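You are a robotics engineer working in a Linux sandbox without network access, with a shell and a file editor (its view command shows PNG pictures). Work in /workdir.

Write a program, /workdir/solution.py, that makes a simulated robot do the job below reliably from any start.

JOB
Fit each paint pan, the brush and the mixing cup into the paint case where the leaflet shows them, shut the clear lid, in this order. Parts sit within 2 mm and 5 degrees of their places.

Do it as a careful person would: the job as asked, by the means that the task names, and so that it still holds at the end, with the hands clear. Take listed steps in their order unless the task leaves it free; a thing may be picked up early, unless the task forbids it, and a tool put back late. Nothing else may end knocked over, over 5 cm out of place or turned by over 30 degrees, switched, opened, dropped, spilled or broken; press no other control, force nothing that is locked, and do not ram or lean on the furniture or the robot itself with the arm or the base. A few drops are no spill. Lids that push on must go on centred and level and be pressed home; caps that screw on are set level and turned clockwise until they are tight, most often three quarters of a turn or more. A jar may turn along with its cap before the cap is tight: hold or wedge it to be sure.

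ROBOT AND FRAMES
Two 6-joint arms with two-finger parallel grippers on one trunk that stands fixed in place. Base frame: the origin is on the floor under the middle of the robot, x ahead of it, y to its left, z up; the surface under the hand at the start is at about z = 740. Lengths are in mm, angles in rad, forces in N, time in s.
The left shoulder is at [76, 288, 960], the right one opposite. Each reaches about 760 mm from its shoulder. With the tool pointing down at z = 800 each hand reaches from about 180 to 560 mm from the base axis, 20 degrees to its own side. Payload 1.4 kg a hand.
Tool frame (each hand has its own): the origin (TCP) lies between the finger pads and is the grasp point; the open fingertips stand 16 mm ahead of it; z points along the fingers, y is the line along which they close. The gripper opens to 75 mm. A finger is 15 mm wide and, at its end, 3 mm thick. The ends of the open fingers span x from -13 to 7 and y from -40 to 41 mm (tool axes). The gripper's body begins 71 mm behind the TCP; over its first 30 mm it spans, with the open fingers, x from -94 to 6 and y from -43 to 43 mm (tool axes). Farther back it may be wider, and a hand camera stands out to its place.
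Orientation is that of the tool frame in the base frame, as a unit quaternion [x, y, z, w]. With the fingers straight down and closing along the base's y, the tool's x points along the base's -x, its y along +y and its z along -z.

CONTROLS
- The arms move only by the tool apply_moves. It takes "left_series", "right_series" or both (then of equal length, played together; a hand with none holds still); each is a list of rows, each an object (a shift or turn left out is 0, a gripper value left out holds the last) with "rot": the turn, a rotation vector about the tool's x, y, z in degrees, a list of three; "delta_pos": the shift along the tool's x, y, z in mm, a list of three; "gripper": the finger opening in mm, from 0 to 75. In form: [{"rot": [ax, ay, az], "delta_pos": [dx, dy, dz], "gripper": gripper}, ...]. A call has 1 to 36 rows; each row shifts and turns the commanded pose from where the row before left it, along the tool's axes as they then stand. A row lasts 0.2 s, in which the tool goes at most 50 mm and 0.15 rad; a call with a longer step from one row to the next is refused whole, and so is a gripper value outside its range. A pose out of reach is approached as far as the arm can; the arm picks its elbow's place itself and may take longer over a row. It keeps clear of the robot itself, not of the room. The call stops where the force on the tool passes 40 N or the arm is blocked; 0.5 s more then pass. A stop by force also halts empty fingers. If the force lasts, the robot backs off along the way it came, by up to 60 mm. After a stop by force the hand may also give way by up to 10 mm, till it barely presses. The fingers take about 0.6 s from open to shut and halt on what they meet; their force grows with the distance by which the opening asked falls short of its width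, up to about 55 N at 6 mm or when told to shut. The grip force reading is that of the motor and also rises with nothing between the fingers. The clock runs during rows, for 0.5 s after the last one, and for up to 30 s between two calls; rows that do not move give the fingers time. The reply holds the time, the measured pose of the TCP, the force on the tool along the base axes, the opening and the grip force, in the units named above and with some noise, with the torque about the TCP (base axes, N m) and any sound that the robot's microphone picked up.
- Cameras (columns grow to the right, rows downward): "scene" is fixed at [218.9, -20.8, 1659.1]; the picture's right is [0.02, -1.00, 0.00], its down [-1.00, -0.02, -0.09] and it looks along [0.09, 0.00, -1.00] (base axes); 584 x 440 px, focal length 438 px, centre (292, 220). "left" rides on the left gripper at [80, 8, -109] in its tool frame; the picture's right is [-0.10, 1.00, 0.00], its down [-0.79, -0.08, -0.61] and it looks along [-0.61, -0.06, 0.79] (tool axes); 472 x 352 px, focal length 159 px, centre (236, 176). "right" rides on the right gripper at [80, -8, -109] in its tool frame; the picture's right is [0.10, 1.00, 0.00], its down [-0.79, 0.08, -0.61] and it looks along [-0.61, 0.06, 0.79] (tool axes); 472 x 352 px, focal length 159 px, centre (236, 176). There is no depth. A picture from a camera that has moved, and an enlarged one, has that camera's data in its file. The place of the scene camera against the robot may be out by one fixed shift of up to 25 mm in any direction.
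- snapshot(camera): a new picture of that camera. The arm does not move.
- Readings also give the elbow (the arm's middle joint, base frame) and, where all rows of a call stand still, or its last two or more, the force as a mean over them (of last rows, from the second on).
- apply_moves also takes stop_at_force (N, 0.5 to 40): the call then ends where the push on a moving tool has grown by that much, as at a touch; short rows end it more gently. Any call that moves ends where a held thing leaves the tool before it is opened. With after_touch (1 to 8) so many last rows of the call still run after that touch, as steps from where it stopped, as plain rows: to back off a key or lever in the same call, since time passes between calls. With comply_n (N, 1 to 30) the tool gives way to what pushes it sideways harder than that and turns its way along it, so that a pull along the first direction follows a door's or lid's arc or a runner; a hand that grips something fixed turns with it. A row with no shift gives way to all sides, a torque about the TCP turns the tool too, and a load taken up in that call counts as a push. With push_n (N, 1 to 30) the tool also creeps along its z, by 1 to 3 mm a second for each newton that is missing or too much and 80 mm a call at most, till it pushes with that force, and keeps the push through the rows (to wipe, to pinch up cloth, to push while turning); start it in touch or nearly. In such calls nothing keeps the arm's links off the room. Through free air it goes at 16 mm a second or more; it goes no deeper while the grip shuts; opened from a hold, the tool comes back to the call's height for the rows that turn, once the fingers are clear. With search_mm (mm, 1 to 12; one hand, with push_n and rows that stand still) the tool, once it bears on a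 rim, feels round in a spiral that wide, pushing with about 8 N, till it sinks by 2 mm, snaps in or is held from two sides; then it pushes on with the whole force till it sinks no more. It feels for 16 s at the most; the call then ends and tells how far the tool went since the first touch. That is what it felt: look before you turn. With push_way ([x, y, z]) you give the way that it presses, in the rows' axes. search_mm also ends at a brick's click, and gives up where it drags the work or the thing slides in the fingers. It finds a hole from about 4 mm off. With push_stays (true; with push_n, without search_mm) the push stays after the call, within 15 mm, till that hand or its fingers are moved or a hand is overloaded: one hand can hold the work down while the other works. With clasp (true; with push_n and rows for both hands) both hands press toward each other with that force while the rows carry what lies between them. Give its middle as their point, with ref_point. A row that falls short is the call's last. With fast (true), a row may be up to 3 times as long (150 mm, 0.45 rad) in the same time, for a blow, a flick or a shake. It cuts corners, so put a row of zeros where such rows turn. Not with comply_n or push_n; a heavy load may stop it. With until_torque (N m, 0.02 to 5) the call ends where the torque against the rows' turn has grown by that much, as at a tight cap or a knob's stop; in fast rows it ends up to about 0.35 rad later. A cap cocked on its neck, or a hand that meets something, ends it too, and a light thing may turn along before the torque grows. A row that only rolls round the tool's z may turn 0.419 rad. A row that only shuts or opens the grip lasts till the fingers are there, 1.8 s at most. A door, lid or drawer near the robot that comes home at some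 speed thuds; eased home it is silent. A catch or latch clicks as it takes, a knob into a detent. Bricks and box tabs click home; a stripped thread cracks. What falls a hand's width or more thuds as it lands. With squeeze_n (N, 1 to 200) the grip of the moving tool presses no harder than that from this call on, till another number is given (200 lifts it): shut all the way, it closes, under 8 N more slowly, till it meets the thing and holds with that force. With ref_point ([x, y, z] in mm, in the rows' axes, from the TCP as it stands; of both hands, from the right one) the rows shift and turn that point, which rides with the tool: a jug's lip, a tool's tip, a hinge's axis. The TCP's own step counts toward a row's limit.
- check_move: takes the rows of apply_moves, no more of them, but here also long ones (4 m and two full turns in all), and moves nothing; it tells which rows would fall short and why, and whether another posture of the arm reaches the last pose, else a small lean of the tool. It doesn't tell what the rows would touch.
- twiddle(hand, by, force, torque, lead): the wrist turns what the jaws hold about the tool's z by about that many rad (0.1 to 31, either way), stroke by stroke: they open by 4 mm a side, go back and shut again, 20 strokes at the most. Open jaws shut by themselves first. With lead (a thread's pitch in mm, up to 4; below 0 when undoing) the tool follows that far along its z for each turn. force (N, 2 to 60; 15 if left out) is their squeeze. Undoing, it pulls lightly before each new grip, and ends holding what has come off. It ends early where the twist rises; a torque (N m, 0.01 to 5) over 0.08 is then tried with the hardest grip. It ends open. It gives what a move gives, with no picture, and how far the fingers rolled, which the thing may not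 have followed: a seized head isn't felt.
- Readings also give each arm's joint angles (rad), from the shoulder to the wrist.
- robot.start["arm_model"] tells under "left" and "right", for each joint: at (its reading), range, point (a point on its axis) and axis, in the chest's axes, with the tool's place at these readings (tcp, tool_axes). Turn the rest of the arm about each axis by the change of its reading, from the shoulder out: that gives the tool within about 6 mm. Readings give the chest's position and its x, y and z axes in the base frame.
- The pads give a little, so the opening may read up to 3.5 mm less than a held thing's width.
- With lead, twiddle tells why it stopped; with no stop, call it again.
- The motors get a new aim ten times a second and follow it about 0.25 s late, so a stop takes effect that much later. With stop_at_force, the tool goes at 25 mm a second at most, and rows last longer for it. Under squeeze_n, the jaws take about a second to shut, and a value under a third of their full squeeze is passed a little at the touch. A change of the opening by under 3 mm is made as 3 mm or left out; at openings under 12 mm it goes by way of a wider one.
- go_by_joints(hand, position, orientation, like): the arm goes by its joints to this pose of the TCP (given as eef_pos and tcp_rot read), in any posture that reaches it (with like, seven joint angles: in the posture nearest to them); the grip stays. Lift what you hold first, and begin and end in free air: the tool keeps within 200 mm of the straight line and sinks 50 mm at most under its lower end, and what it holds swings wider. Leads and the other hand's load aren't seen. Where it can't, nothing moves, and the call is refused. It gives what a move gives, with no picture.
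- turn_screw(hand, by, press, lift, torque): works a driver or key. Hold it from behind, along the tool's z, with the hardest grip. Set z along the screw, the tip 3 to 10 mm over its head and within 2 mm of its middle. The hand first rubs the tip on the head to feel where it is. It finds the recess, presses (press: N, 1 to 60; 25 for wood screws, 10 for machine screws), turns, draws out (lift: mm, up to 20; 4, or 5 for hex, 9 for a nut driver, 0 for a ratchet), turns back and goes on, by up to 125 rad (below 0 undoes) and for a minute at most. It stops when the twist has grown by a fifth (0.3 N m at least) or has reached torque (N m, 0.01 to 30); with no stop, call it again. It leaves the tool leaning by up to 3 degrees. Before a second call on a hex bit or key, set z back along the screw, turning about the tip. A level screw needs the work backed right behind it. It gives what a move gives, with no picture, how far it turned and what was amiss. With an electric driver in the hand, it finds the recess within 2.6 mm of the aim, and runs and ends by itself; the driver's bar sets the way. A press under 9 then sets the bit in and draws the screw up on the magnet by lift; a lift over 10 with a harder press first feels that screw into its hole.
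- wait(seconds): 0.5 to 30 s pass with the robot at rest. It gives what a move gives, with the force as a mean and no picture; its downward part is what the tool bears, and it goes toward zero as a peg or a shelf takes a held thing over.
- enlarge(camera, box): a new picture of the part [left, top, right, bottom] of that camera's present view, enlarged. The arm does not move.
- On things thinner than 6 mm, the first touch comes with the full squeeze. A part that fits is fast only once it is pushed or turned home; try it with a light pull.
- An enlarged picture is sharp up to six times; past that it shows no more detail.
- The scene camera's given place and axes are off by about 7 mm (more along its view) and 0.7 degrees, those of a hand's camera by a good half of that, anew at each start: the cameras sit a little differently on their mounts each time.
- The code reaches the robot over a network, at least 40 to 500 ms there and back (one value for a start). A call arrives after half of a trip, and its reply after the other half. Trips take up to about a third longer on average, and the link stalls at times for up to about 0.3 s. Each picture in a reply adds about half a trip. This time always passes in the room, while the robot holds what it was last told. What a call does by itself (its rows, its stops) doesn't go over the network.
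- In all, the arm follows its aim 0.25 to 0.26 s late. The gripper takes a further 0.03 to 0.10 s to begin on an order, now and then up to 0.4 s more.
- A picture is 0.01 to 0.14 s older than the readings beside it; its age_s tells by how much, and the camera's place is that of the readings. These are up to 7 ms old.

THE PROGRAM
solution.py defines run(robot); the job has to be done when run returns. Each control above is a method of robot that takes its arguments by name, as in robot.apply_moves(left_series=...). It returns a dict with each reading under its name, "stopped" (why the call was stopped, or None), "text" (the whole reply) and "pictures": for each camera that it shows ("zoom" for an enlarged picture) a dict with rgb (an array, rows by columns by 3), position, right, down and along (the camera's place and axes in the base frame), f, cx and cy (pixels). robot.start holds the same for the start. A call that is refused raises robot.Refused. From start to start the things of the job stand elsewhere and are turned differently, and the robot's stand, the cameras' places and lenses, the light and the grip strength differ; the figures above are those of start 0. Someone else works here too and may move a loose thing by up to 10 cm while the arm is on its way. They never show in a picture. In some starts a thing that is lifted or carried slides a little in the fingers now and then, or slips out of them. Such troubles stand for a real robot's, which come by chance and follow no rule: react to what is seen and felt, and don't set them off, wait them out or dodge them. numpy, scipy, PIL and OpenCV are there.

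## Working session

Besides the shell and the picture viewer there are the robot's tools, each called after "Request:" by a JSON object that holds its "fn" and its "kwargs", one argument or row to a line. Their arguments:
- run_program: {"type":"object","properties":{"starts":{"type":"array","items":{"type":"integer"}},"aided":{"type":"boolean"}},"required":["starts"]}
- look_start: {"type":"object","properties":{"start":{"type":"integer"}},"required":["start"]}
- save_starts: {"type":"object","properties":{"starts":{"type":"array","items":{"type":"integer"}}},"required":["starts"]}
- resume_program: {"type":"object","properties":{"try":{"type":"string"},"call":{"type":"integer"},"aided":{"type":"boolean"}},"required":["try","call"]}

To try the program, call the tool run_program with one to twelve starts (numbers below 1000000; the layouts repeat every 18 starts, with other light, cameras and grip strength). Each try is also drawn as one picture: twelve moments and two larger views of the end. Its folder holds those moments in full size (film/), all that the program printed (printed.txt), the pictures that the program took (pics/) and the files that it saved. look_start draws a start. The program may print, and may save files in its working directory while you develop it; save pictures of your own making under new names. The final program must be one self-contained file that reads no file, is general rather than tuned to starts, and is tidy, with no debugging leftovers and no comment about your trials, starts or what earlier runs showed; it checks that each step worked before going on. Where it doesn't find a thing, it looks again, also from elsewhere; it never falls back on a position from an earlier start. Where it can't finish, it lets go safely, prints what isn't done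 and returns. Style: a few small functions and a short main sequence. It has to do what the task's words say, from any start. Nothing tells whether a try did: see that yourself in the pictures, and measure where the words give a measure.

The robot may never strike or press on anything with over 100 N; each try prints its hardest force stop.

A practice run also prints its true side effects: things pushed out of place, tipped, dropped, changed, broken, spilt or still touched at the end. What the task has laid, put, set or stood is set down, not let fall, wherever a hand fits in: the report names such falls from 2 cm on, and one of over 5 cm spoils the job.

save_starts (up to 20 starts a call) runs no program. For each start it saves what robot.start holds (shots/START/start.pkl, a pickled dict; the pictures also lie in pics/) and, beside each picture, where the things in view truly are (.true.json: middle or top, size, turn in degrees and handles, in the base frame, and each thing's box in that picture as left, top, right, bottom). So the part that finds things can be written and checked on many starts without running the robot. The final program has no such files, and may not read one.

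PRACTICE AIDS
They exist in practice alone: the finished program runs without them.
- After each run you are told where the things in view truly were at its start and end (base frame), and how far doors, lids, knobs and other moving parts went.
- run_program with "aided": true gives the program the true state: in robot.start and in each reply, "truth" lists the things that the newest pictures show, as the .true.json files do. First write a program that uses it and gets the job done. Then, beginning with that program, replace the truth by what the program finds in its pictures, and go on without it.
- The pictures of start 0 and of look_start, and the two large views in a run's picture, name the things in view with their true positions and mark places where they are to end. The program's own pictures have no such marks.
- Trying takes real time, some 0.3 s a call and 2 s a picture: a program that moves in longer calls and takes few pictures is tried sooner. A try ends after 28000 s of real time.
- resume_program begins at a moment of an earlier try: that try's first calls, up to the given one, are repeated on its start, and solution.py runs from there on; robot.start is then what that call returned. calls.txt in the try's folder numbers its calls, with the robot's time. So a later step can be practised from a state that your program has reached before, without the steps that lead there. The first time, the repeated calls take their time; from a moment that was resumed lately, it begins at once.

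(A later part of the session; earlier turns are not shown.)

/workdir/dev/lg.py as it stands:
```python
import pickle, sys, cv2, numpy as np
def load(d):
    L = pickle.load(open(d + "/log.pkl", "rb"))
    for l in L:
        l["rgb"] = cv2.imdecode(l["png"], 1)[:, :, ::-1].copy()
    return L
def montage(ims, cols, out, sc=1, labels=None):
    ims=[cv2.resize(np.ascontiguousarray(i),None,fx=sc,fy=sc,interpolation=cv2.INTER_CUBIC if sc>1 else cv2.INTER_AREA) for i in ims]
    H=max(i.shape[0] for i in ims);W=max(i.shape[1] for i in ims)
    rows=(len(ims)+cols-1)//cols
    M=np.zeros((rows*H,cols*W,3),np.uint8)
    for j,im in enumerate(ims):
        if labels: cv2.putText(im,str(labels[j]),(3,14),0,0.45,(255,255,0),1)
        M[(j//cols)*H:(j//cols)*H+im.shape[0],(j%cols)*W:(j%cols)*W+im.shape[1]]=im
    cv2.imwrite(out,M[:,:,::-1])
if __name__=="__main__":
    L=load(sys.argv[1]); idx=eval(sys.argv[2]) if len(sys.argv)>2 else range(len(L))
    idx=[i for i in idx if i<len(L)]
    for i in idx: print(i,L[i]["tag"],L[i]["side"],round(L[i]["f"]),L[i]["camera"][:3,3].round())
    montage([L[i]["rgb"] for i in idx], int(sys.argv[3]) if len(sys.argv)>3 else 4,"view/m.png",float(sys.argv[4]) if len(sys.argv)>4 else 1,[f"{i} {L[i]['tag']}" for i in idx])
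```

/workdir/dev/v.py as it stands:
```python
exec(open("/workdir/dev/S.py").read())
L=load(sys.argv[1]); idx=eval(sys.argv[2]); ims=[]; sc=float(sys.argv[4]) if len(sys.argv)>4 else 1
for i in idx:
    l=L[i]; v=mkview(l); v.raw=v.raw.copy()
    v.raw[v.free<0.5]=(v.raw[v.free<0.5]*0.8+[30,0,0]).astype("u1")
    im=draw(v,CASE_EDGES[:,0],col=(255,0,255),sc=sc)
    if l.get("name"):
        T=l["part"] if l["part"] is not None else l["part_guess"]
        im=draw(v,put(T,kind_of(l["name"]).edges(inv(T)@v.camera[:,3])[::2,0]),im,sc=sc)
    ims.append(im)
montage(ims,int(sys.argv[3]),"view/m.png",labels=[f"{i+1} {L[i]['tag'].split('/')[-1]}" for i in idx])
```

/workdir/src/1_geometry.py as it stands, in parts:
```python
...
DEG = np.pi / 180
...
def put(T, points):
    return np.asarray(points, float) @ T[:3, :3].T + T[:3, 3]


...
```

Request:
{"fn": "run_program", "kwargs": {
  "starts": [17,10],
  "aided": true
}}

```text
start 17: the program ran to its end; ended at 1224 s after 476 calls; force stops 0; side effects: none; picture: runs/019_start17/film.png
truly, at the start (base frame, mm): red paint pan middle [633.0, -203.0, 747.0], turned 163.0 degrees; orange paint pan middle [415.0, 197.0, 747.0], turned -80.0 degrees; yellow paint pan middle [486.0, -123.0, 747.0], turned 175.0 degrees; green paint pan middle [602.0, 303.0, 747.0], turned 25.0 degrees; blue paint pan middle [429.0, 371.0, 747.0], turned 100.0 degrees; purple paint pan middle [389.0, 3.0, 747.0], turned -86.0 degrees; brown paint pan middle [518.0, 291.0, 747.0], turned 49.0 degrees; black paint pan middle [481.0, 165.0, 747.0], turned 45.0 degrees; paint brush middle [428.0, 283.0, 746.0], turned -35.0 degrees; mixing cup middle [718.0, -247.0, 748.0], turned 65.0 degrees; clear lid middle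 [651.0, 100.0, 787.0], turned to 130.0 degrees (shut 0.0, open 130.0); paint case middle [565.0, 100.0, 749.0], turned -90.0 degrees
truly, at the end (base frame, mm): red paint pan middle [585.0, 199.0, 756.0], turned -90.0 degrees; orange paint pan middle [585.0, 171.0, 756.0], turned 90.0 degrees; yellow paint pan middle [585.0, 142.0, 756.0], turned 90.0 degrees; green paint pan middle [585.0, 115.0, 756.0], turned -90.0 degrees; blue paint pan middle [586.0, 86.0, 760.0], turned -91.0 degrees; purple paint pan middle [389.0, 3.0, 747.0], turned -86.0 degrees; brown paint pan middle [518.0, 291.0, 747.0], turned 49.0 degrees; black paint pan middle [481.0, 165.0, 747.0], turned 45.0 degrees; paint brush middle [428.0, 283.0, 746.0], turned -35.0 degrees; mixing cup middle [718.0, -247.0, 748.0], turned 65.0 degrees; clear lid middle [650.0, 101.0, 787.0], turned to 130.0 degrees (shut 0.0, open 130.0)
truly, parts that move: clear lid turns from 0 (shut) to 130 (open) degrees: 130 at the start, 130 to 130 on the way, 130 at the end
-7.] yaw -91.0 tilt 13.0
Trying again: the blue part can't be gripped where it lies.
[894s #150] search blue [ 23. -14.  -5.]
[901s #153]    in_seat blue [ 23.2 -14.2  -4. ] yaw 89.2 tilt [-11.7  -0.6] | guess [ 20.  -14.   -6.5] sh 1.00 op 74.9 true [ 21. -14.  -7.] yaw -91.0 tilt 13.0
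[907s #155]    in_seat blue [ 22.9 -14.9  -4.5] yaw 88.6 tilt [-11.2  -0.6] | guess [ 20.  -14.   -6.5] sh 1.00 op 74.9 true [ 21. -14.  -7.] yaw -91.0 tilt 13.0
Trying again: the blue part can't be gripped where it lies.
[907s #155] search blue [ 23. -14.  -4.]
[1008s #173]   route 2 [array([ 28.,  73., 118.]), array([   5., -219.,   46.])] 0.3s
[1018s #174]   cal left False [ 0.  0. -0.  0.  0.  0.]
[1047s #178]   cal left False [ 0. -0. -0.  0.  0.  0.]
[1058s #180]   cal left False [ 0. -0. -0.  0.  0.  0.]
[1082s #182]   cal right False [-0. -0.  0.  0.  0.  0.]
[1088s #184]   cal right False [ 0. -0.  0.  0.  0.  0.]
[1112s #186]   cal left False [ 0. -0. -0.  0.  0.  0.]
[1128s #188]   cal right False [-0. -0. -0.  0.  0.  0.]
[1146s #190]   cal left False [ 0. -0. -0.  0.  0.  0.]
[1154s #192]   cal left False [ 0. -0. -0.  0.  0.  0.]
[1161s #196]    in_seat blue [ 23.  -14.   -3.7] yaw 89.4 tilt [-11.6   0.2] | guess [ 20.  -14.   -6.5] sh 1.00 op 74.9 true [ 21. -14.  -7.] yaw -91.0 tilt 13.0
[1168s #198]    in_seat blue [ 22.7 -14.1  -3.1] yaw 89.3 tilt [-11.7   0.3] | guess [ 20.  -14.   -6.5] sh 1.00 op 74.9 true [ 21. -14.  -7.] yaw -91.0 tilt 13.0
Trying again: the blue part can't be gripped where it lies.
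[1168s #198] search blue [ 23. -14.  -7.]
[1179s #201]    in_seat blue [ 23.2 -14.1  -3.8] yaw 89.3 tilt [-11.9  -0.4] | guess [ 20.  -14.   -6.5] sh 1.00 op 74.9 true [ 21. -14.  -7.] yaw -91.0 tilt 13.0
[1183s #203]    in_seat blue [ 23.1 -14.1  -3.7] yaw 89.3 tilt [-11.8  -0.5] | guess [ 20.  -14.   -6.5] sh 1.00 op 74.9 true [ 21. -14.  -7.] yaw -91.0 tilt 13.0
Trying again: the blue part can't be gripped where it lies.
[1183s #203] search blue [ 23. -14.  -5.]
[1188s #206]    in_seat blue [ 22.5 -13.8  -3.6] yaw 88.8 tilt [-9.7 -0.8] | guess [ 20.  -14.   -6.5] sh 1.00 op 74.9 true [ 21. -14.  -7.] yaw -91.0 tilt 13.0
[1209s #208]    in_seat blue [ 22.9 -14.3  -3.2] yaw 89.3 tilt [-11.8   0.9] | guess [ 20.  -14.   -6.5] sh 1.00 op 74.9 true [ 21. -14.  -7.] yaw -91.0 tilt 13.0
Trying again: the blue part can't be gripped where it lies.
Gave up: the blue part is not in its place. Not done: blue, purple, brown, black, brush, cup, lid.
[1224s #208] end

start 10: the program ran to its end; ended at 744 s after 324 calls; force stops 0; side effects: none; picture: runs/019_start10/film.png
truly, at the start (base frame, mm): red paint pan middle [370.0, -3.0, 747.0], turned -177.0 degrees; orange paint pan middle [483.0, 336.0, 747.0], turned -148.0 degrees; yellow paint pan middle [310.0, -103.0, 747.0], turned -5.0 degrees; green paint pan middle [282.0, 312.0, 747.0], turned -27.0 degrees; blue paint pan middle [305.0, 175.0, 747.0], turned -154.0 degrees; purple paint pan middle [406.0, -227.0, 747.0], turned 74.0 degrees; brown paint pan middle [290.0, 76.0, 747.0], turned 98.0 degrees; black paint pan middle [380.0, 231.0, 747.0], turned 81.0 degrees; paint brush middle [429.0, 378.0, 746.0], turned -55.0 degrees; mixing cup middle [566.0, -96.0, 748.0], turned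 -67.0 degrees; clear lid middle [551.0, 50.0, 787.0], turned to 130.0 degrees (shut 0.0, open 130.0); paint case middle [465.0, 50.0, 749.0], turned -90.0 degrees; leaflet middle [720.0, 42.0, 873.0], turned -93.0 degrees
truly, at the end (base frame, mm): red paint pan middle [484.0, 148.0, 756.0], turned 90.0 degrees; orange paint pan middle [485.0, 121.0, 756.0], turned 90.0 degrees; yellow paint pan middle [485.0, 93.0, 756.0], turned -90.0 degrees; green paint pan middle [485.0, 65.0, 756.0], turned -90.0 degrees; blue paint pan middle [484.0, 37.0, 756.0], turned 90.0 degrees; purple paint pan middle [484.0, 9.0, 756.0], turned 90.0 degrees; brown paint pan middle [485.0, -19.0, 756.0], turned 90.0 degrees; black paint pan middle [485.0, -47.0, 756.0], turned 90.0 degrees; paint brush middle [442.0, 79.0, 758.0], turned -90.0 degrees; mixing cup middle [441.0, -36.0, 757.0], turned -57.0 degrees; clear lid middle [464.0, 51.0, 765.0], turned to -0.0 degrees (shut 0.0, open 130.0)
truly, parts that move: clear lid turns from 0 (shut) to 130 (open) degrees: 130 at the start, -0 to 130 on the way, -0 at the end
-8.9, -6.9, 2.1]
[648s #94]   cal right False [ 0.  0. -0.  0.  0.  0.]
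[648s #94]    sight_held cup [-24.5 -85.8  -1.6] yaw -0.2 tilt [-6.9 -0.2] | guess [-23.3 -85.2  -3.6] sh 0.81 op 31.1 true [-23. -87.  -4.] yaw -56.0 tilt 4.0
[652s #95]    in_seat cup [-23.1 -86.   -7.2] yaw -0.0 tilt [-3.3 -1.1] | guess [-23.  -86.   -6.5] sh 0.92 op 40.0 true [-23. -87.  -7.] yaw -57.0 tilt 0.0
[660s #97]   cal right False [ 0.  0. -0.  0.  0.  0.]
[660s #97]    in_seat red [18.8 97.4 -6.9] yaw 90.2 tilt [0.6 0. ] | guess [20.  98.  -6.5] sh 1.00 op 75.0 true [20. 97. -7.] yaw 90.0 tilt 0.0
[660s #98]   cal right False [ 0.  0. -0.  0.  0.  0.]
[660s #98]    in_seat orange [19.2 69.5 -6.7] yaw 89.6 tilt [0.6 0.4] | guess [20.  70.  -6.5] sh 1.00 op 75.0 true [21. 70. -7.] yaw 90.0 tilt 0.0
[660s #99]   cal right False [ 0.  0. -0.  0.  0.  0.]
[660s #99]    in_seat yellow [19.5 41.6 -6.8] yaw 89.8 tilt [0.5 0.1] | guess [20.  42.  -6.5] sh 1.00 op 75.0 true [21. 42. -7.] yaw -90.0 tilt 0.0
[660s #100]   cal right False [ 0.  0. -0.  0.  0.  0.]
[660s #100]    in_seat green [19.5 13.5 -7. ] yaw 90.0 tilt [0.2 0.1] | guess [20.  14.  -6.5] sh 1.00 op 75.0 true [20. 14. -7.] yaw -90.0 tilt 0.0
[660s #101]   cal right False [ 0.  0. -0.  0.  0.  0.]
[660s #101]    in_seat blue [ 19.8 -14.8  -7.2] yaw 90.1 tilt [ 0.1 -0. ] | guess [ 20.  -14.   -6.5] sh 1.00 op 75.0 true [ 20. -14.  -7.] yaw 90.0 tilt 0.0
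[660s #102]   cal right False [ 0.  0. -0.  0.  0.  0.]
[660s #102]    in_seat purple [ 19.9 -42.7  -7.1] yaw 90.4 tilt [ 0.  -0.2] | guess [ 20.  -42.   -6.5] sh 1.00 op 75.0 true [ 20. -42.  -7.] yaw 90.0 tilt 0.0
[660s #103]   cal right False [ 0.  0. -0.  0.  0.  0.]
[660s #103]    in_seat brown [ 20.1 -70.7  -6.9] yaw 90.5 tilt [ 0.  -0.4] | guess [ 20.  -70.   -6.5] sh 1.00 op 75.0 true [ 20. -70.  -7.] yaw 90.0 tilt 0.0
[660s #104]   cal right False [ 0.  0. -0.  0.  0.  0.]
[660s #104]    in_seat black [ 20.  -98.7  -6.5] yaw 89.8 tilt [0.2 0.1] | guess [ 20.  -98.   -6.5] sh 1.00 op 75.0 true [ 20. -98.  -7.] yaw 90.0 tilt 0.0
[660s #105]    in_seat brush [-23.1  28.2   2.1] yaw -90.4 tilt [0.  0.4] | guess [-23.  28.   2.] sh 0.95 op 75.0 true [-23.  28.  -5.] yaw -90.0 tilt 11.0
[660s #106]    in_seat cup [-23.9 -85.6  -6. ] yaw 0.0 tilt [-0.3  2.5] | guess [-23.  -86.   -6.5] sh 0.76 op 75.0 true [-23. -87.  -7.] yaw -57.0 tilt 0.0
[711s #109] lid 2.0 [2.6]
[737s #111] lid -0.3 [-0.0]
Done: all parts are in their places and the lid is shut.
[744s #111] end
```

```bash
cd /workdir && grep -nE "MOVE|Try|sight_held|in_seat|slide_in|lower want" runs/019_start17/printed.txt | sed -e 's/  */ /g' -e 's/\[ /[/g' | cut -c1-190 | awk '/MOVE yellow/{f=1} f' | grep -v "lower want.*tilt.*zzz" | head -90
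```

```text
90:[408s #56] MOVE yellow right w36 o52 lean 12 tip 7.5 [-79. -224. -16.] -> [-120. -120. -16.] 0
92:[436s #58] lower want [-81.5 -223.7 8.3] got [-81.4 -224.3 7.3] F [-0.1, -0.8, 4.0]
94:[452s #60] MOVE yellow left w36 o52 lean 22 tip 7.5 [-119. -120. -16.] -> [20. 42. -6.] -90
96:[473s #62] lower want [-126. -121. 9.1] got [-125.6 -120.6 9.3] F [1.5, 0.9, 2.9]
98:[492s #65] sight_held yellow [20.2 37.7 19.1] yaw -90.6 tilt [-6.3 8.4] | guess [19.6 37.8 19.3] sh 0.95 op 35.2 true [20. 38. 15.] yaw 89.0 tilt 11.0
99:[496s #65] lower want [22.8 40.3 2. ] got [22.9 41.8 3.1] yaw -90.4 tilt [-6.7 9.6] F [0.5, 0.7, 2.6]
100:[498s #65] slide_in want [10.7 40.3 -0.4] got [18.3 40.7 -0.6] yaw -90.2 tilt [-5.8 9.8] F [-10.2, 2.2, 2.3]
101:[500s #65] slide_in want [13.8 54.1 -4.6] got [19.7 43.8 -2.6] yaw -90.2 tilt [-6.4 7.6] F [-5.0, 0.6, 2.6]
102:[502s #65] slide_in want [14. 49.2 -9.3] got [20.4 42.8 -3.5] yaw -90.3 tilt [-6.5 8. ] F [5.2, -1.1, 4.1]
103:[506s #65] slide_in want [17.9 44.4 -9. ] got [20. 42.9 -6.2] yaw -90.0 tilt [-1.7 2. ] F [-13.8, 3.4, 1.4]
104:[506s #66] sight_held yellow [20.1 43.1 -5.6] yaw -90.1 tilt [-1.8 1.1] | guess [20.1 43. -5.4] sh 0.96 op 35.2 true [20. 42. -7.] yaw 90.0 tilt 3.0
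105:[512s #67] in_seat yellow [20.2 42.2 -7. ] yaw 90.1 tilt [-0.2 -1. ] | guess [20. 42. -6.5] sh 1.00 op 44.2 true [20. 42. -7.] yaw 90.0 tilt 0.0
106:[512s #67] MOVE green left w36 o52 lean 30 tip 7.5 [39. 205. -16.] -> [20. 14. -6.] -90
108:[530s #69] lower want [30.6 203.1 8.8] got [29.6 203.1 8.5] F [-1.0, 1.2, 2.9]
110:[547s #72] sight_held green [22.4 12.5 20.7] yaw -90.8 tilt [-6.4 10.1] | guess [22.3 13.1 18.2] sh 1.00 op 35.2 true [21. 14. 16.] yaw -90.0 tilt 12.0
111:[552s #72] lower want [22.8 12.3 2. ] got [23.6 13. 1.9] yaw -90.4 tilt [-6.7 9.9] F [0.9, 0.9, 2.5]
112:[554s #72] slide_in want [10.8 12.3 0.7] got [18.6 12.5 -0.2] yaw -90.4 tilt [-5.6 10.2] F [-5.2, 0.6, 1.4]
113:[556s #72] slide_in want [13.8 26.2 -5.3] got [19.6 14.3 -1.2] yaw -90.2 tilt [-5.9 9.1] F [-1.7, 0.4, 3.5]
114:[558s #72] slide_in want [14. 21.4 -10.6] got [19.6 12.9 -1.1] yaw -90.3 tilt [-5.9 9.4] F [-1.5, 1.2, 6.2]
115:[562s #72] slide_in want [17.8 16.4 -9.3] got [19.7 13.7 -3.3] yaw -89.8 tilt [-1.3 2.6] F [-13.3, 3.7, 2.5]
116:[562s #73] sight_held green [20. 14.2 -2.6] yaw -89.9 tilt [-1.2 2.3] | guess [19.9 14. -2.6] sh 1.00 op 35.2 true [20. 15. -4.] yaw -90.0 tilt 3.0
117:[568s #74] in_seat green [20.1 14.3 -6.7] yaw 89.9 tilt [-0.1 -0.3] | guess [20. 14. -6.5] sh 0.95 op 44.2 true [20. 14. -7.] yaw -90.0 tilt 0.0
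120:[632s #86] MOVE blue left w36 o52 lean -22 tip 7.5 [-135. 274. -16.] -> [20. -14. -6.] 90
122:[653s #88] lower want [-134.4 267.3 9.2] got [-137.4 267.8 5.7] F [-1.4, 0.3, 2.2]
124:[657s #89] lower want [-134. 267. 9.8] got [-134.9 266.6 8.8] F [-0.6, 0.6, 3.6]
126:[682s #92] sight_held blue [25.5 -14.7 22.4] yaw 89.0 tilt [-7.8 10.6] | guess [25.6 -14.7 22.2] sh 1.00 op 35.5 true [24. -13. 17.] yaw -91.0 tilt 12.0
127:[687s #92] lower want [22.8 -15.7 2. ] got [23.7 -15.8 2.1] yaw 89.5 tilt [-6.7 9.7] F [-0.7, 1.2, 3.6]
128:[689s #92] slide_in want [10.5 -15.8 1.2] got [19.3 -16. 0.3] yaw 89.9 tilt [-5.6 9.9] F [-4.6, 1.2, 1.1]
129:[692s #92] slide_in want [12.9 -0.8 -11.4] got [19.8 -14. -1.1] yaw 90.2 tilt [-5.5 9. ] F [-2.0, 0.2, 4.0]
130:[694s #92] slide_in want [13.4 -6.1 -14.4] got [20.3 -15.2 -0.8] yaw 90.1 tilt [-5.7 9.4] F [-8.2, 0.7, 4.9]
131:[698s #92] slide_in want [17.4 -11.3 -10.4] got [20.2 -13.9 -3.9] yaw 89.9 tilt [-1.5 2.5] F [-12.7, 2.1, 4.0]
133:[698s #93] sight_held blue [20.1 -13.9 -3.9] yaw 89.9 tilt [-1.5 3.2] | guess [20.2 -13.9 -3.9] sh 1.00 op 35.5 true [21. -14. -4.] yaw -90.0 tilt 2.0
134:[703s #94] in_seat blue [21.9 -13.6 -5.3] yaw 89.9 tilt [-6.5 -0.8] | guess [20. -14. -6.5] sh 0.99 op 44.5 true [21. -14. -7.] yaw -91.0 tilt 13.0
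135:[726s #96] in_seat blue [22. -13.9 -3.9] yaw 89.5 tilt [-6.8 -0.3] | guess [20. -14. -6.5] sh 1.00 op 74.9 true [21. -14. -7.] yaw -91.0 tilt 13.0
136:Trying again: the blue part can't be gripped where it lies.
138:[732s #99] in_seat blue [23.3 -14.1 -3.9] yaw 89.3 tilt [-11.9 -0.4] | guess [20. -14. -6.5] sh 1.00 op 74.9 true [21. -14. -7.] yaw -91.0 tilt 13.0
139:[737s #101] in_seat blue [22.2 -14.2 -4.5] yaw 88.1 tilt [-7.6 0.2] | guess [20. -14. -6.5] sh 1.00 op 74.9 true [21. -14. -7.] yaw -91.0 tilt 13.0
140:Trying again: the blue part can't be gripped where it lies.
142:[743s #104] in_seat blue [23.2 -15.4 -4.1] yaw 89.3 tilt [-12.2 -0.6] | guess [20. -14. -6.5] sh 1.00 op 74.9 true [21. -14. -7.] yaw -91.0 tilt 13.0
143:[751s #106] in_seat blue [23.2 -14.1 -3.6] yaw 89.2 tilt [-12.1 -0.2] | guess [20. -14. -6.5] sh 1.00 op 74.9 true [21. -14. -7.] yaw -91.0 tilt 13.0
144:Trying again: the blue part can't be gripped where it lies.
146:[768s #111] in_seat blue [24.5 -13.2 -4.4] yaw 89.3 tilt [-12.2 0.5] | guess [20. -14. -6.5] sh 1.00 op 74.9 true [21. -14. -7.] yaw -91.0 tilt 13.0
147:[775s #113] in_seat blue [23.4 -13.9 -3.8] yaw 89.1 tilt [-12.3 0.8] | guess [20. -14. -6.5] sh 1.00 op 74.9 true [21. -14. -7.] yaw -91.0 tilt 13.0
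148:Trying again: the blue part can't be gripped where it lies.
150:[782s #116] in_seat blue [22.8 -14.1 -3.2] yaw 89.3 tilt [-11.8 0.3] | guess [20. -14. -6.5] sh 1.00 op 74.9 true [21. -14. -7.] yaw -91.0 tilt 13.0
151:[799s #118] in_seat blue [23.2 -14.6 -4.2] yaw 89.2 tilt [-11.9 -1. ] | guess [20. -14. -6.5] sh 1.00 op 74.9 true [21. -14. -7.] yaw -91.0 tilt 13.0
152:Trying again: the blue part can't be gripped where it lies.
154:[803s #121] in_seat blue [23.2 -15. -4.7] yaw 89.1 tilt [-11.9 -1. ] | guess [20. -14. -6.5] sh 1.00 op 74.9 true [21. -14. -7.] yaw -91.0 tilt 13.0
155:[809s #123] in_seat blue [21.6 -15.6 -6. ] yaw 88.8 tilt [-11.7 0.7] | guess [20. -14. -6.5] sh 1.00 op 74.9 true [21. -14. -7.] yaw -91.0 tilt 13.0
156:Trying again: the blue part can't be gripped where it lies.
158:[814s #126] in_seat blue [22.5 -15.4 -5.5] yaw 88.9 tilt [-11.6 -0.5] | guess [20. -14. -6.5] sh 1.00 op 74.9 true [21. -14. -7.] yaw -91.0 tilt 13.0
159:[821s #128] in_seat blue [23.2 -14.5 -4.1] yaw 88.9 tilt [-11.6 -0.9] | guess [20. -14. -6.5] sh 1.00 op 74.9 true [21. -14. -7.] yaw -91.0 tilt 13.0
160:Trying again: the blue part can't be gripped where it lies.
162:[827s #131] in_seat blue [23. -14.4 -4.2] yaw 89.0 tilt [-11.4 -1.1] | guess [20. -14. -6.5] sh 1.00 op 74.9 true [21. -14. -7.] yaw -91.0 tilt 13.0
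163:[832s #133] in_seat blue [22.5 -14.3 -4.4] yaw 88.4 tilt [-8.9 0.3] | guess [20. -14. -6.5] sh 1.00 op 74.9 true [21. -14. -7.] yaw -91.0 tilt 13.0
164:Trying again: the blue part can't be gripped where it lies.
166:[842s #138] in_seat blue [23.3 -14. -3.7] yaw 89.3 tilt [-11.6 0.2] | guess [20. -14. -6.5] sh 1.00 op 74.9 true [21. -14. -7.] yaw -91.0 tilt 13.0
167:[850s #140] in_seat blue [22.6 -15.6 -5.1] yaw 88.5 tilt [-11.4 -0.6] | guess [20. -14. -6.5] sh 1.00 op 74.9 true [21. -14. -7.] yaw -91.0 tilt 13.0
168:Trying again: the blue part can't be gripped where it lies.
170:[856s #143] in_seat blue [23.3 -14.5 -3.7] yaw 89.5 tilt [-12.4 -0.8] | guess [20. -14. -6.5] sh 1.00 op 74.9 true [21. -14. -7.] yaw -91.0 tilt 13.0
171:[868s #145] in_seat blue [23.1 -14. -3.4] yaw 89.3 tilt [-12. -0.2] | guess [20. -14. -6.5] sh 1.00 op 74.9 true [21. -14. -7.] yaw -91.0 tilt 13.0
172:Trying again: the blue part can't be gripped where it lies.
174:[875s #148] in_seat blue [24.1 -14.1 -4.3] yaw 89.2 tilt [-11.8 0.5] | guess [20. -14. -6.5] sh 1.00 op 74.9 true [21. -14. -7.] yaw -91.0 tilt 13.0
175:[894s #150] in_seat blue [22.6 -14.4 -4.4] yaw 88.2 tilt [-9.2 -0.1] | guess [20. -14. -6.5] sh 1.00 op 74.9 true [21. -14. -7.] yaw -91.0 tilt 13.0
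176:Trying again: the blue part can't be gripped where it lies.
178:[901s #153] in_seat blue [23.2 -14.2 -4. ] yaw 89.2 tilt [-11.7 -0.6] | guess [20. -14. -6.5] sh 1.00 op 74.9 true [21. -14. -7.] yaw -91.0 tilt 13.0
179:[907s #155] in_seat blue [22.9 -14.9 -4.5] yaw 88.6 tilt [-11.2 -0.6] | guess [20. -14. -6.5] sh 1.00 op 74.9 true [21. -14. -7.] yaw -91.0 tilt 13.0
180:Trying again: the blue part can't be gripped where it lies.
192:[1161s #196] in_seat blue [23. -14. -3.7] yaw 89.4 tilt [-11.6 0.2] | guess [20. -14. -6.5] sh 1.00 op 74.9 true [21. -14. -7.] yaw -91.0 tilt 13.0
193:[1168s #198] in_seat blue [22.7 -14.1 -3.1] yaw 89.3 tilt [-11.7 0.3] | guess [20. -14. -6.5] sh 1.00 op 74.9 true [21. -14. -7.] yaw -91.0 tilt 13.0
194:Trying again: the blue part can't be gripped where it lies.
196:[1179s #201] in_seat blue [23.2 -14.1 -3.8] yaw 89.3 tilt [-11.9 -0.4] | guess [20. -14. -6.5] sh 1.00 op 74.9 true [21. -14. -7.] yaw -91.0 tilt 13.0
197:[1183s #203] in_seat blue [23.1 -14.1 -3.7] yaw 89.3 tilt [-11.8 -0.5] | guess [20. -14. -6.5] sh 1.00 op 74.9 true [21. -14. -7.] yaw -91.0 tilt 13.0
198:Trying again: the blue part can't be gripped where it lies.
200:[1188s #206] in_seat blue [22.5 -13.8 -3.6] yaw 88.8 tilt [-9.7 -0.8] | guess [20. -14. -6.5] sh 1.00 op 74.9 true [21. -14. -7.] yaw -91.0 tilt 13.0
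201:[1209s #208] in_seat blue [22.9 -14.3 -3.2] yaw 89.3 tilt [-11.8 0.9] | guess [20. -14. -6.5] sh 1.00 op 74.9 true [21. -14. -7.] yaw -91.0 tilt 13.0
202:Trying again: the blue part can't be gripped where it lies.
```

```bash
cd /workdir && grep -E "MOVE|Try|sight_held" runs/019_start10/printed.txt | sed -e 's/  */ /g' -e 's/\[ /[/g' | cut -c1-170; grep -c "cal .* False" runs/019_start10/printed.txt
```

```text
[82s #12] MOVE red left w36 o52 lean 0 tip 7.5 [-95. -53. -16.] -> [20. 98. -6.] -90
[126s #17] sight_held red [18.8 95. 17.5] yaw -91.0 tilt [-5.2 9.2] | guess [18.5 95.4 14.5] sh 0.95 op 35.6 true [18. 96. 13.] yaw 89.0 tilt 12.0
[139s #18] sight_held red [19.8 98.6 -2.9] yaw -90.0 tilt [-1.3 2. ] | guess [19.9 98.7 -3. ] sh 1.00 op 35.6 true [19. 99. -5.] yaw 90.0 tilt 4.0
[143s #19] MOVE orange left w36 o48 lean 0 tip 7.5 [17. 289. -16.] -> [20. 70. -6.] -90
[175s #24] sight_held orange [21.8 68.8 18.6] yaw -91.0 tilt [-6.4 9. ] | guess [21.2 69.2 16.7] sh 0.96 op 35.6 true [21. 70. 14.] yaw 89.0 tilt 12.0
[188s #25] sight_held orange [20.1 70.3 -4.4] yaw -89.8 tilt [-1.6 2.4] | guess [20.1 70.3 -4.5] sh 1.00 op 35.6 true [20. 70. -6.] yaw 90.0 tilt 4.0
[193s #26] MOVE yellow left w36 o52 lean 12 tip 7.5 [-155. -154. -16.] -> [20. 42. -6.] -90
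[234s #32] sight_held yellow [19.3 40.8 18.5] yaw -91.3 tilt [-5.4 8.8] | guess [18.9 40.3 16. ] sh 0.93 op 35.4 true [19. 41. 14.] yaw -91.0 tilt 11.0
[247s #33] sight_held yellow [20. 43.1 -3.1] yaw -90.0 tilt [-1.7 1.7] | guess [20.2 43.1 -3.1] sh 1.00 op 35.4 true [20. 42. -5.] yaw -90.0 tilt 4.0
[252s #34] MOVE green left w36 o52 lean 0 tip 7.5 [-183. 262. -16.] -> [20. 14. -6.] -90
[284s #41] sight_held green [22.2 11.2 20.1] yaw -91.4 tilt [-6.9 11.7] | guess [21.4 12.1 20.4] sh 0.95 op 35.4 true [22. 11. 14.] yaw -91.0 tilt 15.0
[298s #42] sight_held green [20.1 15.1 -4.5] yaw -89.8 tilt [-1.7 2.4] | guess [20.1 15.2 -4.6] sh 1.00 op 35.4 true [20. 14. -7.] yaw -90.0 tilt 4.0
[303s #43] MOVE blue left w36 o52 lean 0 tip 7.5 [-161. 126. -16.] -> [20. -14. -6.] -90
[338s #48] sight_held blue [25.5 -11.5 23.5] yaw -91.1 tilt [-7.3 8.6] | guess [25. -11.3 23. ] sh 0.94 op 35.6 true [25. -11. 19.] yaw 89.0 tilt 12.0
[353s #49] sight_held blue [19.9 -13.5 -4.3] yaw -89.9 tilt [-1.4 2.2] | guess [19.9 -13.6 -4.2] sh 1.00 op 35.6 true [20. -14. -6.] yaw 90.0 tilt 4.0
[358s #50] MOVE purple right w36 o52 lean 22 tip 7.5 [-58. -278. -16.] -> [20. -42. -6.] 90
[394s #56] sight_held purple [21.4 -44.3 24.6] yaw 89.1 tilt [-7.5 10. ] | guess [22.8 -45.5 23.8] sh 0.96 op 35.1 true [21. -43. 20.] yaw 89.0 tilt 13.0
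[407s #57] sight_held purple [19.8 -38. -6.3] yaw 91.0 tilt [-0.7 -3.4] | guess [20. -41.8 -5.8] sh 0.97 op 35.1 true [20. -42. -7.] yaw 90.0 tilt 3.0
[411s #58] MOVE brown right w36 o52 lean 12 tip 7.5 [-175. 26. -16.] -> [20. -70. -6.] 90
[430s #63] sight_held brown [19.2 -72.7 20.6] yaw 89.7 tilt [-6.2 10.2] | guess [20.7 -73.2 20. ] sh 1.00 op 35.4 true [19. -71. 16.] yaw 90.0 tilt 11.0
[443s #64] sight_held brown [20.2 -70.6 -5.7] yaw 90.3 tilt [-1.3 3. ] | guess [20.1 -70.6 -5.7] sh 0.98 op 35.4 true [20. -70. -7.] yaw 90.0 tilt 3.0
[448s #65] MOVE black left w36 o52 lean 22 tip 7.5 [-84. 181. -16.] -> [20. -98. -6.] -90
[480s #70] sight_held black [25.6 -95.9 22.5] yaw -90.6 tilt [-7.1 8.4] | guess [25.2 -96.8 22.1] sh 1.00 op 35.3 true [25. -95. 18.] yaw 89.0 tilt 12.0
[495s #71] sight_held black [20.2 -99.2 0.1] yaw -90.1 tilt [-1.6 6. ] | guess [19.9 -100.5 2.1] sh 1.00 op 35.1 true [20. -100. -3.] yaw 90.0 tilt 7.0
[500s #73] sight_held black [21.7 -100.2 12.2] yaw -91.1 tilt [-6.2 9.5] | guess [21.6 -99.5 12.6] sh 1.00 op 35.1 true [21. -100. 8.] yaw 88.0 tilt 12.0
[515s #74] sight_held black [20.4 -97.6 -5.2] yaw -90.2 tilt [-1.4 3. ] | guess [20.4 -97.5 -5.2] sh 1.00 op 35.1 true [20. -98. -7.] yaw 90.0 tilt 4.0
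[519s #75] MOVE brush left w12 o28 lean 0 tip -4 [-37. 332. -10.] -> [-23. 28. 2.] -90
[545s #80] sight_held brush [-22.2 25.4 26. ] yaw -90.3 tilt [0.5 0.6] | guess [-23.1 25.4 26.1] sh 0.97 op 11.1 true [-22. 25. 19.] yaw -91.0 tilt 9.0
[553s #81] sight_held brush [-23.3 27.5 1.1] yaw -90.2 tilt [-0. 0.5] | guess [-22.8 27.4 1.5] sh 0.91 op 11.1 true [-23. 28. -5.] yaw -90.0 tilt 9.0
[558s #82] MOVE cup right w32 o48 lean 36 tip 7.5 [103. -146. -16.] -> [30. -180. -16.] 30
[602s #87] MOVE cup right w32 o48 lean 0 tip 7.5 [33. -180. -16.] -> [-23. -86. -6.] 0
[633s #93] sight_held cup [-20.6 -86.6 24.9] yaw -1.0 tilt [-10.3 -10.1] | guess [-20.2 -86.7 20.1] sh 0.88 op 31.1 true [-23. -89. 21.] yaw -56.0 tilt 15.0
[648s #94] sight_held cup [-24.5 -85.8 -1.6] yaw -0.2 tilt [-6.9 -0.2] | guess [-23.3 -85.2 -3.6] sh 0.81 op 31.1 true [-23. -87. -4.] yaw -56.0 tilt 4.0
10
```

```bash
cd /workdir && cat > dev/t_rel.py <<'EOF'
exec(open("/workdir/dev/S.py").read())
for run in sys.argv[1:]:
    S = pickle.load(open(f"runs/{run}/sends.pkl", "rb"))
    for a, s in zip(S, S[1:]):
        if "release" in s["tag"] and "insert" in s["tag"]:
            tip = lambda T: put(T, [0, 0, 16])
            d0 = (s["J"] @ (s["q0"] - a["q"]))[:3]
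            print(run, round(s["t"]), a["held"][0], s["side"], "relax+open", d0.round(1), "end miss", (tip(s["got"]) - tip(s["want"])).round(1), "dq", ((s["q"] - s["goal"]) / DEG).round(1), "way", s["way"])
EOF
python dev/t_rel.py 019_start17 019_start10 018_start17 | cut -c1-200 | head -40; python dev/v.py runs/019_start17 "[91,92,93,95]" 2 1.2
```

```text
019_start17 350 red left relax+open [0.6 0.4 1.5] end miss [-2.2  1.5 -1.9] dq [-0.1  0.1  0.1  0.4  0.   0. ] way [-1. -1. -1.  1. -1.  1.]
019_start17 408 orange left relax+open [1.1 0.5 2.8] end miss [-1.   0.7 -2.9] dq [-0.  -0.4  1.5 -1.   0.2  0.2] way [ 1. -1. -1.  1.  1.  1.]
019_start17 512 yellow left relax+open [1.8 0.1 1.4] end miss [ 0.8 -0.2 -2.1] dq [ 0.1  0.3 -0.1 -0.3  0.2  0.2] way [ 1. -1. -1.  1.  1.  1.]
019_start17 568 green left relax+open [1.1 0.9 1.6] end miss [ 0.3 -0.2 -3.9] dq [ 0.   0.6 -0.3 -0.3  0.1  0.3] way [ 1. -1. -1.  1.  1.  1.]
019_start17 703 blue left relax+open [2.8 0.4 6.2] end miss [ 1.5  0.2 -2.1] dq [-0.   0.6 -0.8  0.1  0.1  0.1] way [ 1. -1.  1.  1.  1.  1.]
019_start10 143 red left relax+open [1.  0.3 0.7] end miss [-1.7  1.1 -1.8] dq [-0.  -0.   0.5 -0.2 -0.  -0. ] way [ 1. -1. -1.  1.  1.  1.]
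019_start10 193 orange left relax+open [1.2 0.8 0.5] end miss [-1.9  2.  -2.3] dq [-0.1 -0.1  0.7 -0.3 -0.  -0.1] way [ 1. -1. -1.  1.  1.  1.]
019_start10 252 yellow left relax+open [1.6 0.3 0.9] end miss [-2.5  1.3 -3.2] dq [ 0.1 -0.   0.8 -0.5  0.2  0. ] way [ 1. -1. -1.  1.  1.  1.]
019_start10 303 green left relax+open [0.9 0.6 0.4] end miss [-1.9  1.9 -5. ] dq [-0.1  0.4  0.5 -0.2 -0.1 -0.1] way [ 1. -1. -1.  1.  1.  1.]
019_start10 358 blue left relax+open [ 2.3 -0.3  0.5] end miss [-2.2 -0.8 -4.3] dq [ 0.1  0.6 -0.3  0.1 -0.3  0.1] way [ 1. -1. -1.  1. -1.  1.]
019_start10 411 purple right relax+open [-0.8  0.6 -0.5] end miss [-2.7 -2.1 -5.2] dq [-0.1  0.1  0.9 -0.4 -0.1 -0.1] way [-1. -1. -1.  1. -1. -1.]
019_start10 448 brown right relax+open [-0.8  0.1 -0.8] end miss [-3.1 -1.9 -5.2] dq [-0.1  0.3  0.6 -0.1 -0.3 -0.1] way [-1. -1. -1.  1. -1. -1.]
019_start10 519 black left relax+open [0.8 0.6 0.5] end miss [-0.1  0.8 -5.3] dq [-0.1  0.7 -0.1 -0.2 -0.1  0.1] way [ 1. -1. -1.  1.  1.  1.]
019_start10 558 brush left relax+open [0.5 0.6 0.5] end miss [-0.   0.8 -1.3] dq [-0.1  0.   0.2 -0.2 -0.1 -0.1] way [ 1. -1. -1.  1.  1.  1.]
019_start10 652 cup right relax+open [ 0.6 -0.3  1.8] end miss [ 0.2 -0.1 -0.5] dq [-0.1  0.4 -0.6  0.5 -0.1 -0. ] way [ 1. -1. -1.  1.  1.  1.]
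018_start17 230 red left relax+open [0.6 0.6 1.4] end miss [ 0.9  1.  -1.7] dq [-0.2  0.2  0.  -0.4 -0.2 -0.1] way [-1. -1. -1.  1. -1.  1.]
018_start17 292 orange left relax+open [1.6 0.5 1.6] end miss [-0.4  0.6 -0.4] dq [ 0.  -0.5  1.1 -0.7  0.3  0.2] way [ 1. -1. -1.  1.  1.  1.]
018_start17 396 yellow left relax+open [0.7 0.9 1.3] end miss [-0.3 -0.1 -0.6] dq [ 0.   0.5 -0.8  0.6  0.  -0. ] way [ 1. -1. -1.  1.  1.  1.]
018_start17 473 green left relax+open [2.5 0.6 1.7] end miss [ 0.8 -0.2  0.8] dq [ 0.  -0.2  0.2 -0.3 -0.   0. ] way [ 1. -1. -1.  1.  1.  1.]
018_start17 598 blue left relax+open [1.7 0.7 1.5] end miss [ 2.7 -0.3  2.1] dq [-0.  -0.2 -0.1 -0.5  0.   0. ] way [ 1. -1. -1.  1.  1.  1.]
018_start17 1092 purple left relax+open [0.6 0.7 1.8] end miss [-1.8  0.4 -3. ] dq [-0.  -1.1  3.2 -2.6 -0.2  0.2] way [ 1. -1. -1.  1.  1.  1.]
018_start17 1199 brown left relax+open [ 0.5 -2.1 -0.4] end miss [-2.1  1.4 -7.2] dq [ 0.   0.2  1.3 -1.   0.2  0.1] way [-1. -1. -1.  1.  1.  1.]
018_start17 1250 black left relax+open [-0.3 -2.  -0.4] end miss [ 1.3 -0.5  1.7] dq [-0.   0.3 -0.9  0.6  0.1  0.3] way [-1. -1. -1.  1.  1.  1.]
018_start17 1298 brush left relax+open [0.3 0.7 1. ] end miss [-0.3  0.6 -3.5] dq [-0.   0.   0.7 -0.8  0.1  0. ] way [ 1. -1. -1.  1.  1.  1.]
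018_start17 1347 brush left relax+open [0.5 0.7 0.8] end miss [-0.1  0.1 -3.2] dq [-0.   0.2  0.4 -0.6 -0.   0.1] way [ 1. -1. -1.  1.  1.  1.]
018_start17 1393 brush left relax+open [0.4 0.2 1.2] end miss [1.6 0.2 1.3] dq [-0.  -0.2  0.1 -0.3  0.2  0.2] way [ 1. -1. -1.  1.  1.  1.]
018_start17 1436 brush left relax+open [1.  0.2 1.5] end miss [ 2.1 -0.3  1.8] dq [ 0.  -0.2  0.1 -0.4  0.2  0.2] way [ 1. -1. -1.  1.  1.  1.]
018_start17 1481 brush left relax+open [0.3 0.4 1.3] end miss [ 2.2 -0.6  2.9] dq [-0.   0.  -0.7  0.4  0.  -0. ] way [ 1. -1. -1.  1.  1.  1.]
018_start17 1521 brush left relax+open [0.5 0.2 1.3] end miss [ 2.6 -0.9  2.8] dq [ 0.  -0.  -0.5  0.   0.1  0.2] way [ 1. -1. -1.  1.  1.  1.]
018_start17 2182 cup right relax+open [-1.1 -1.9 -1.4] end miss [-5.2 -4.5 -8.7] dq [-0.  -0.7  3.5 -2.6  0.1 -0.1] way [ 1. -1. -1.  1.  1. -1.]
018_start17 2294 brush left relax+open [0.4 0.8 1.1] end miss [ 1.   0.5 -2.9] dq [ 0.   0.7 -0.7  0.1  0.3  0.2] way [ 1. -1. -1.  1.  1.  1.]
018_start17 2466 brush left relax+open [0.6 1.2 1. ] end miss [ 0.1  0.4 -2.2] dq [-0.   0.2  0.1 -0.3  0.1  0.2] way [ 1. -1. -1.  1.  1.  1.]
018_start17 2580 brush left relax+open [0.9 1.  2.2] end miss [-0.7  0.7 -3.9] dq [ 0.1  0.8 -0.7  0.4  0.3  0. ] way [ 1. -1. -1.  1.  1.  1.]
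```

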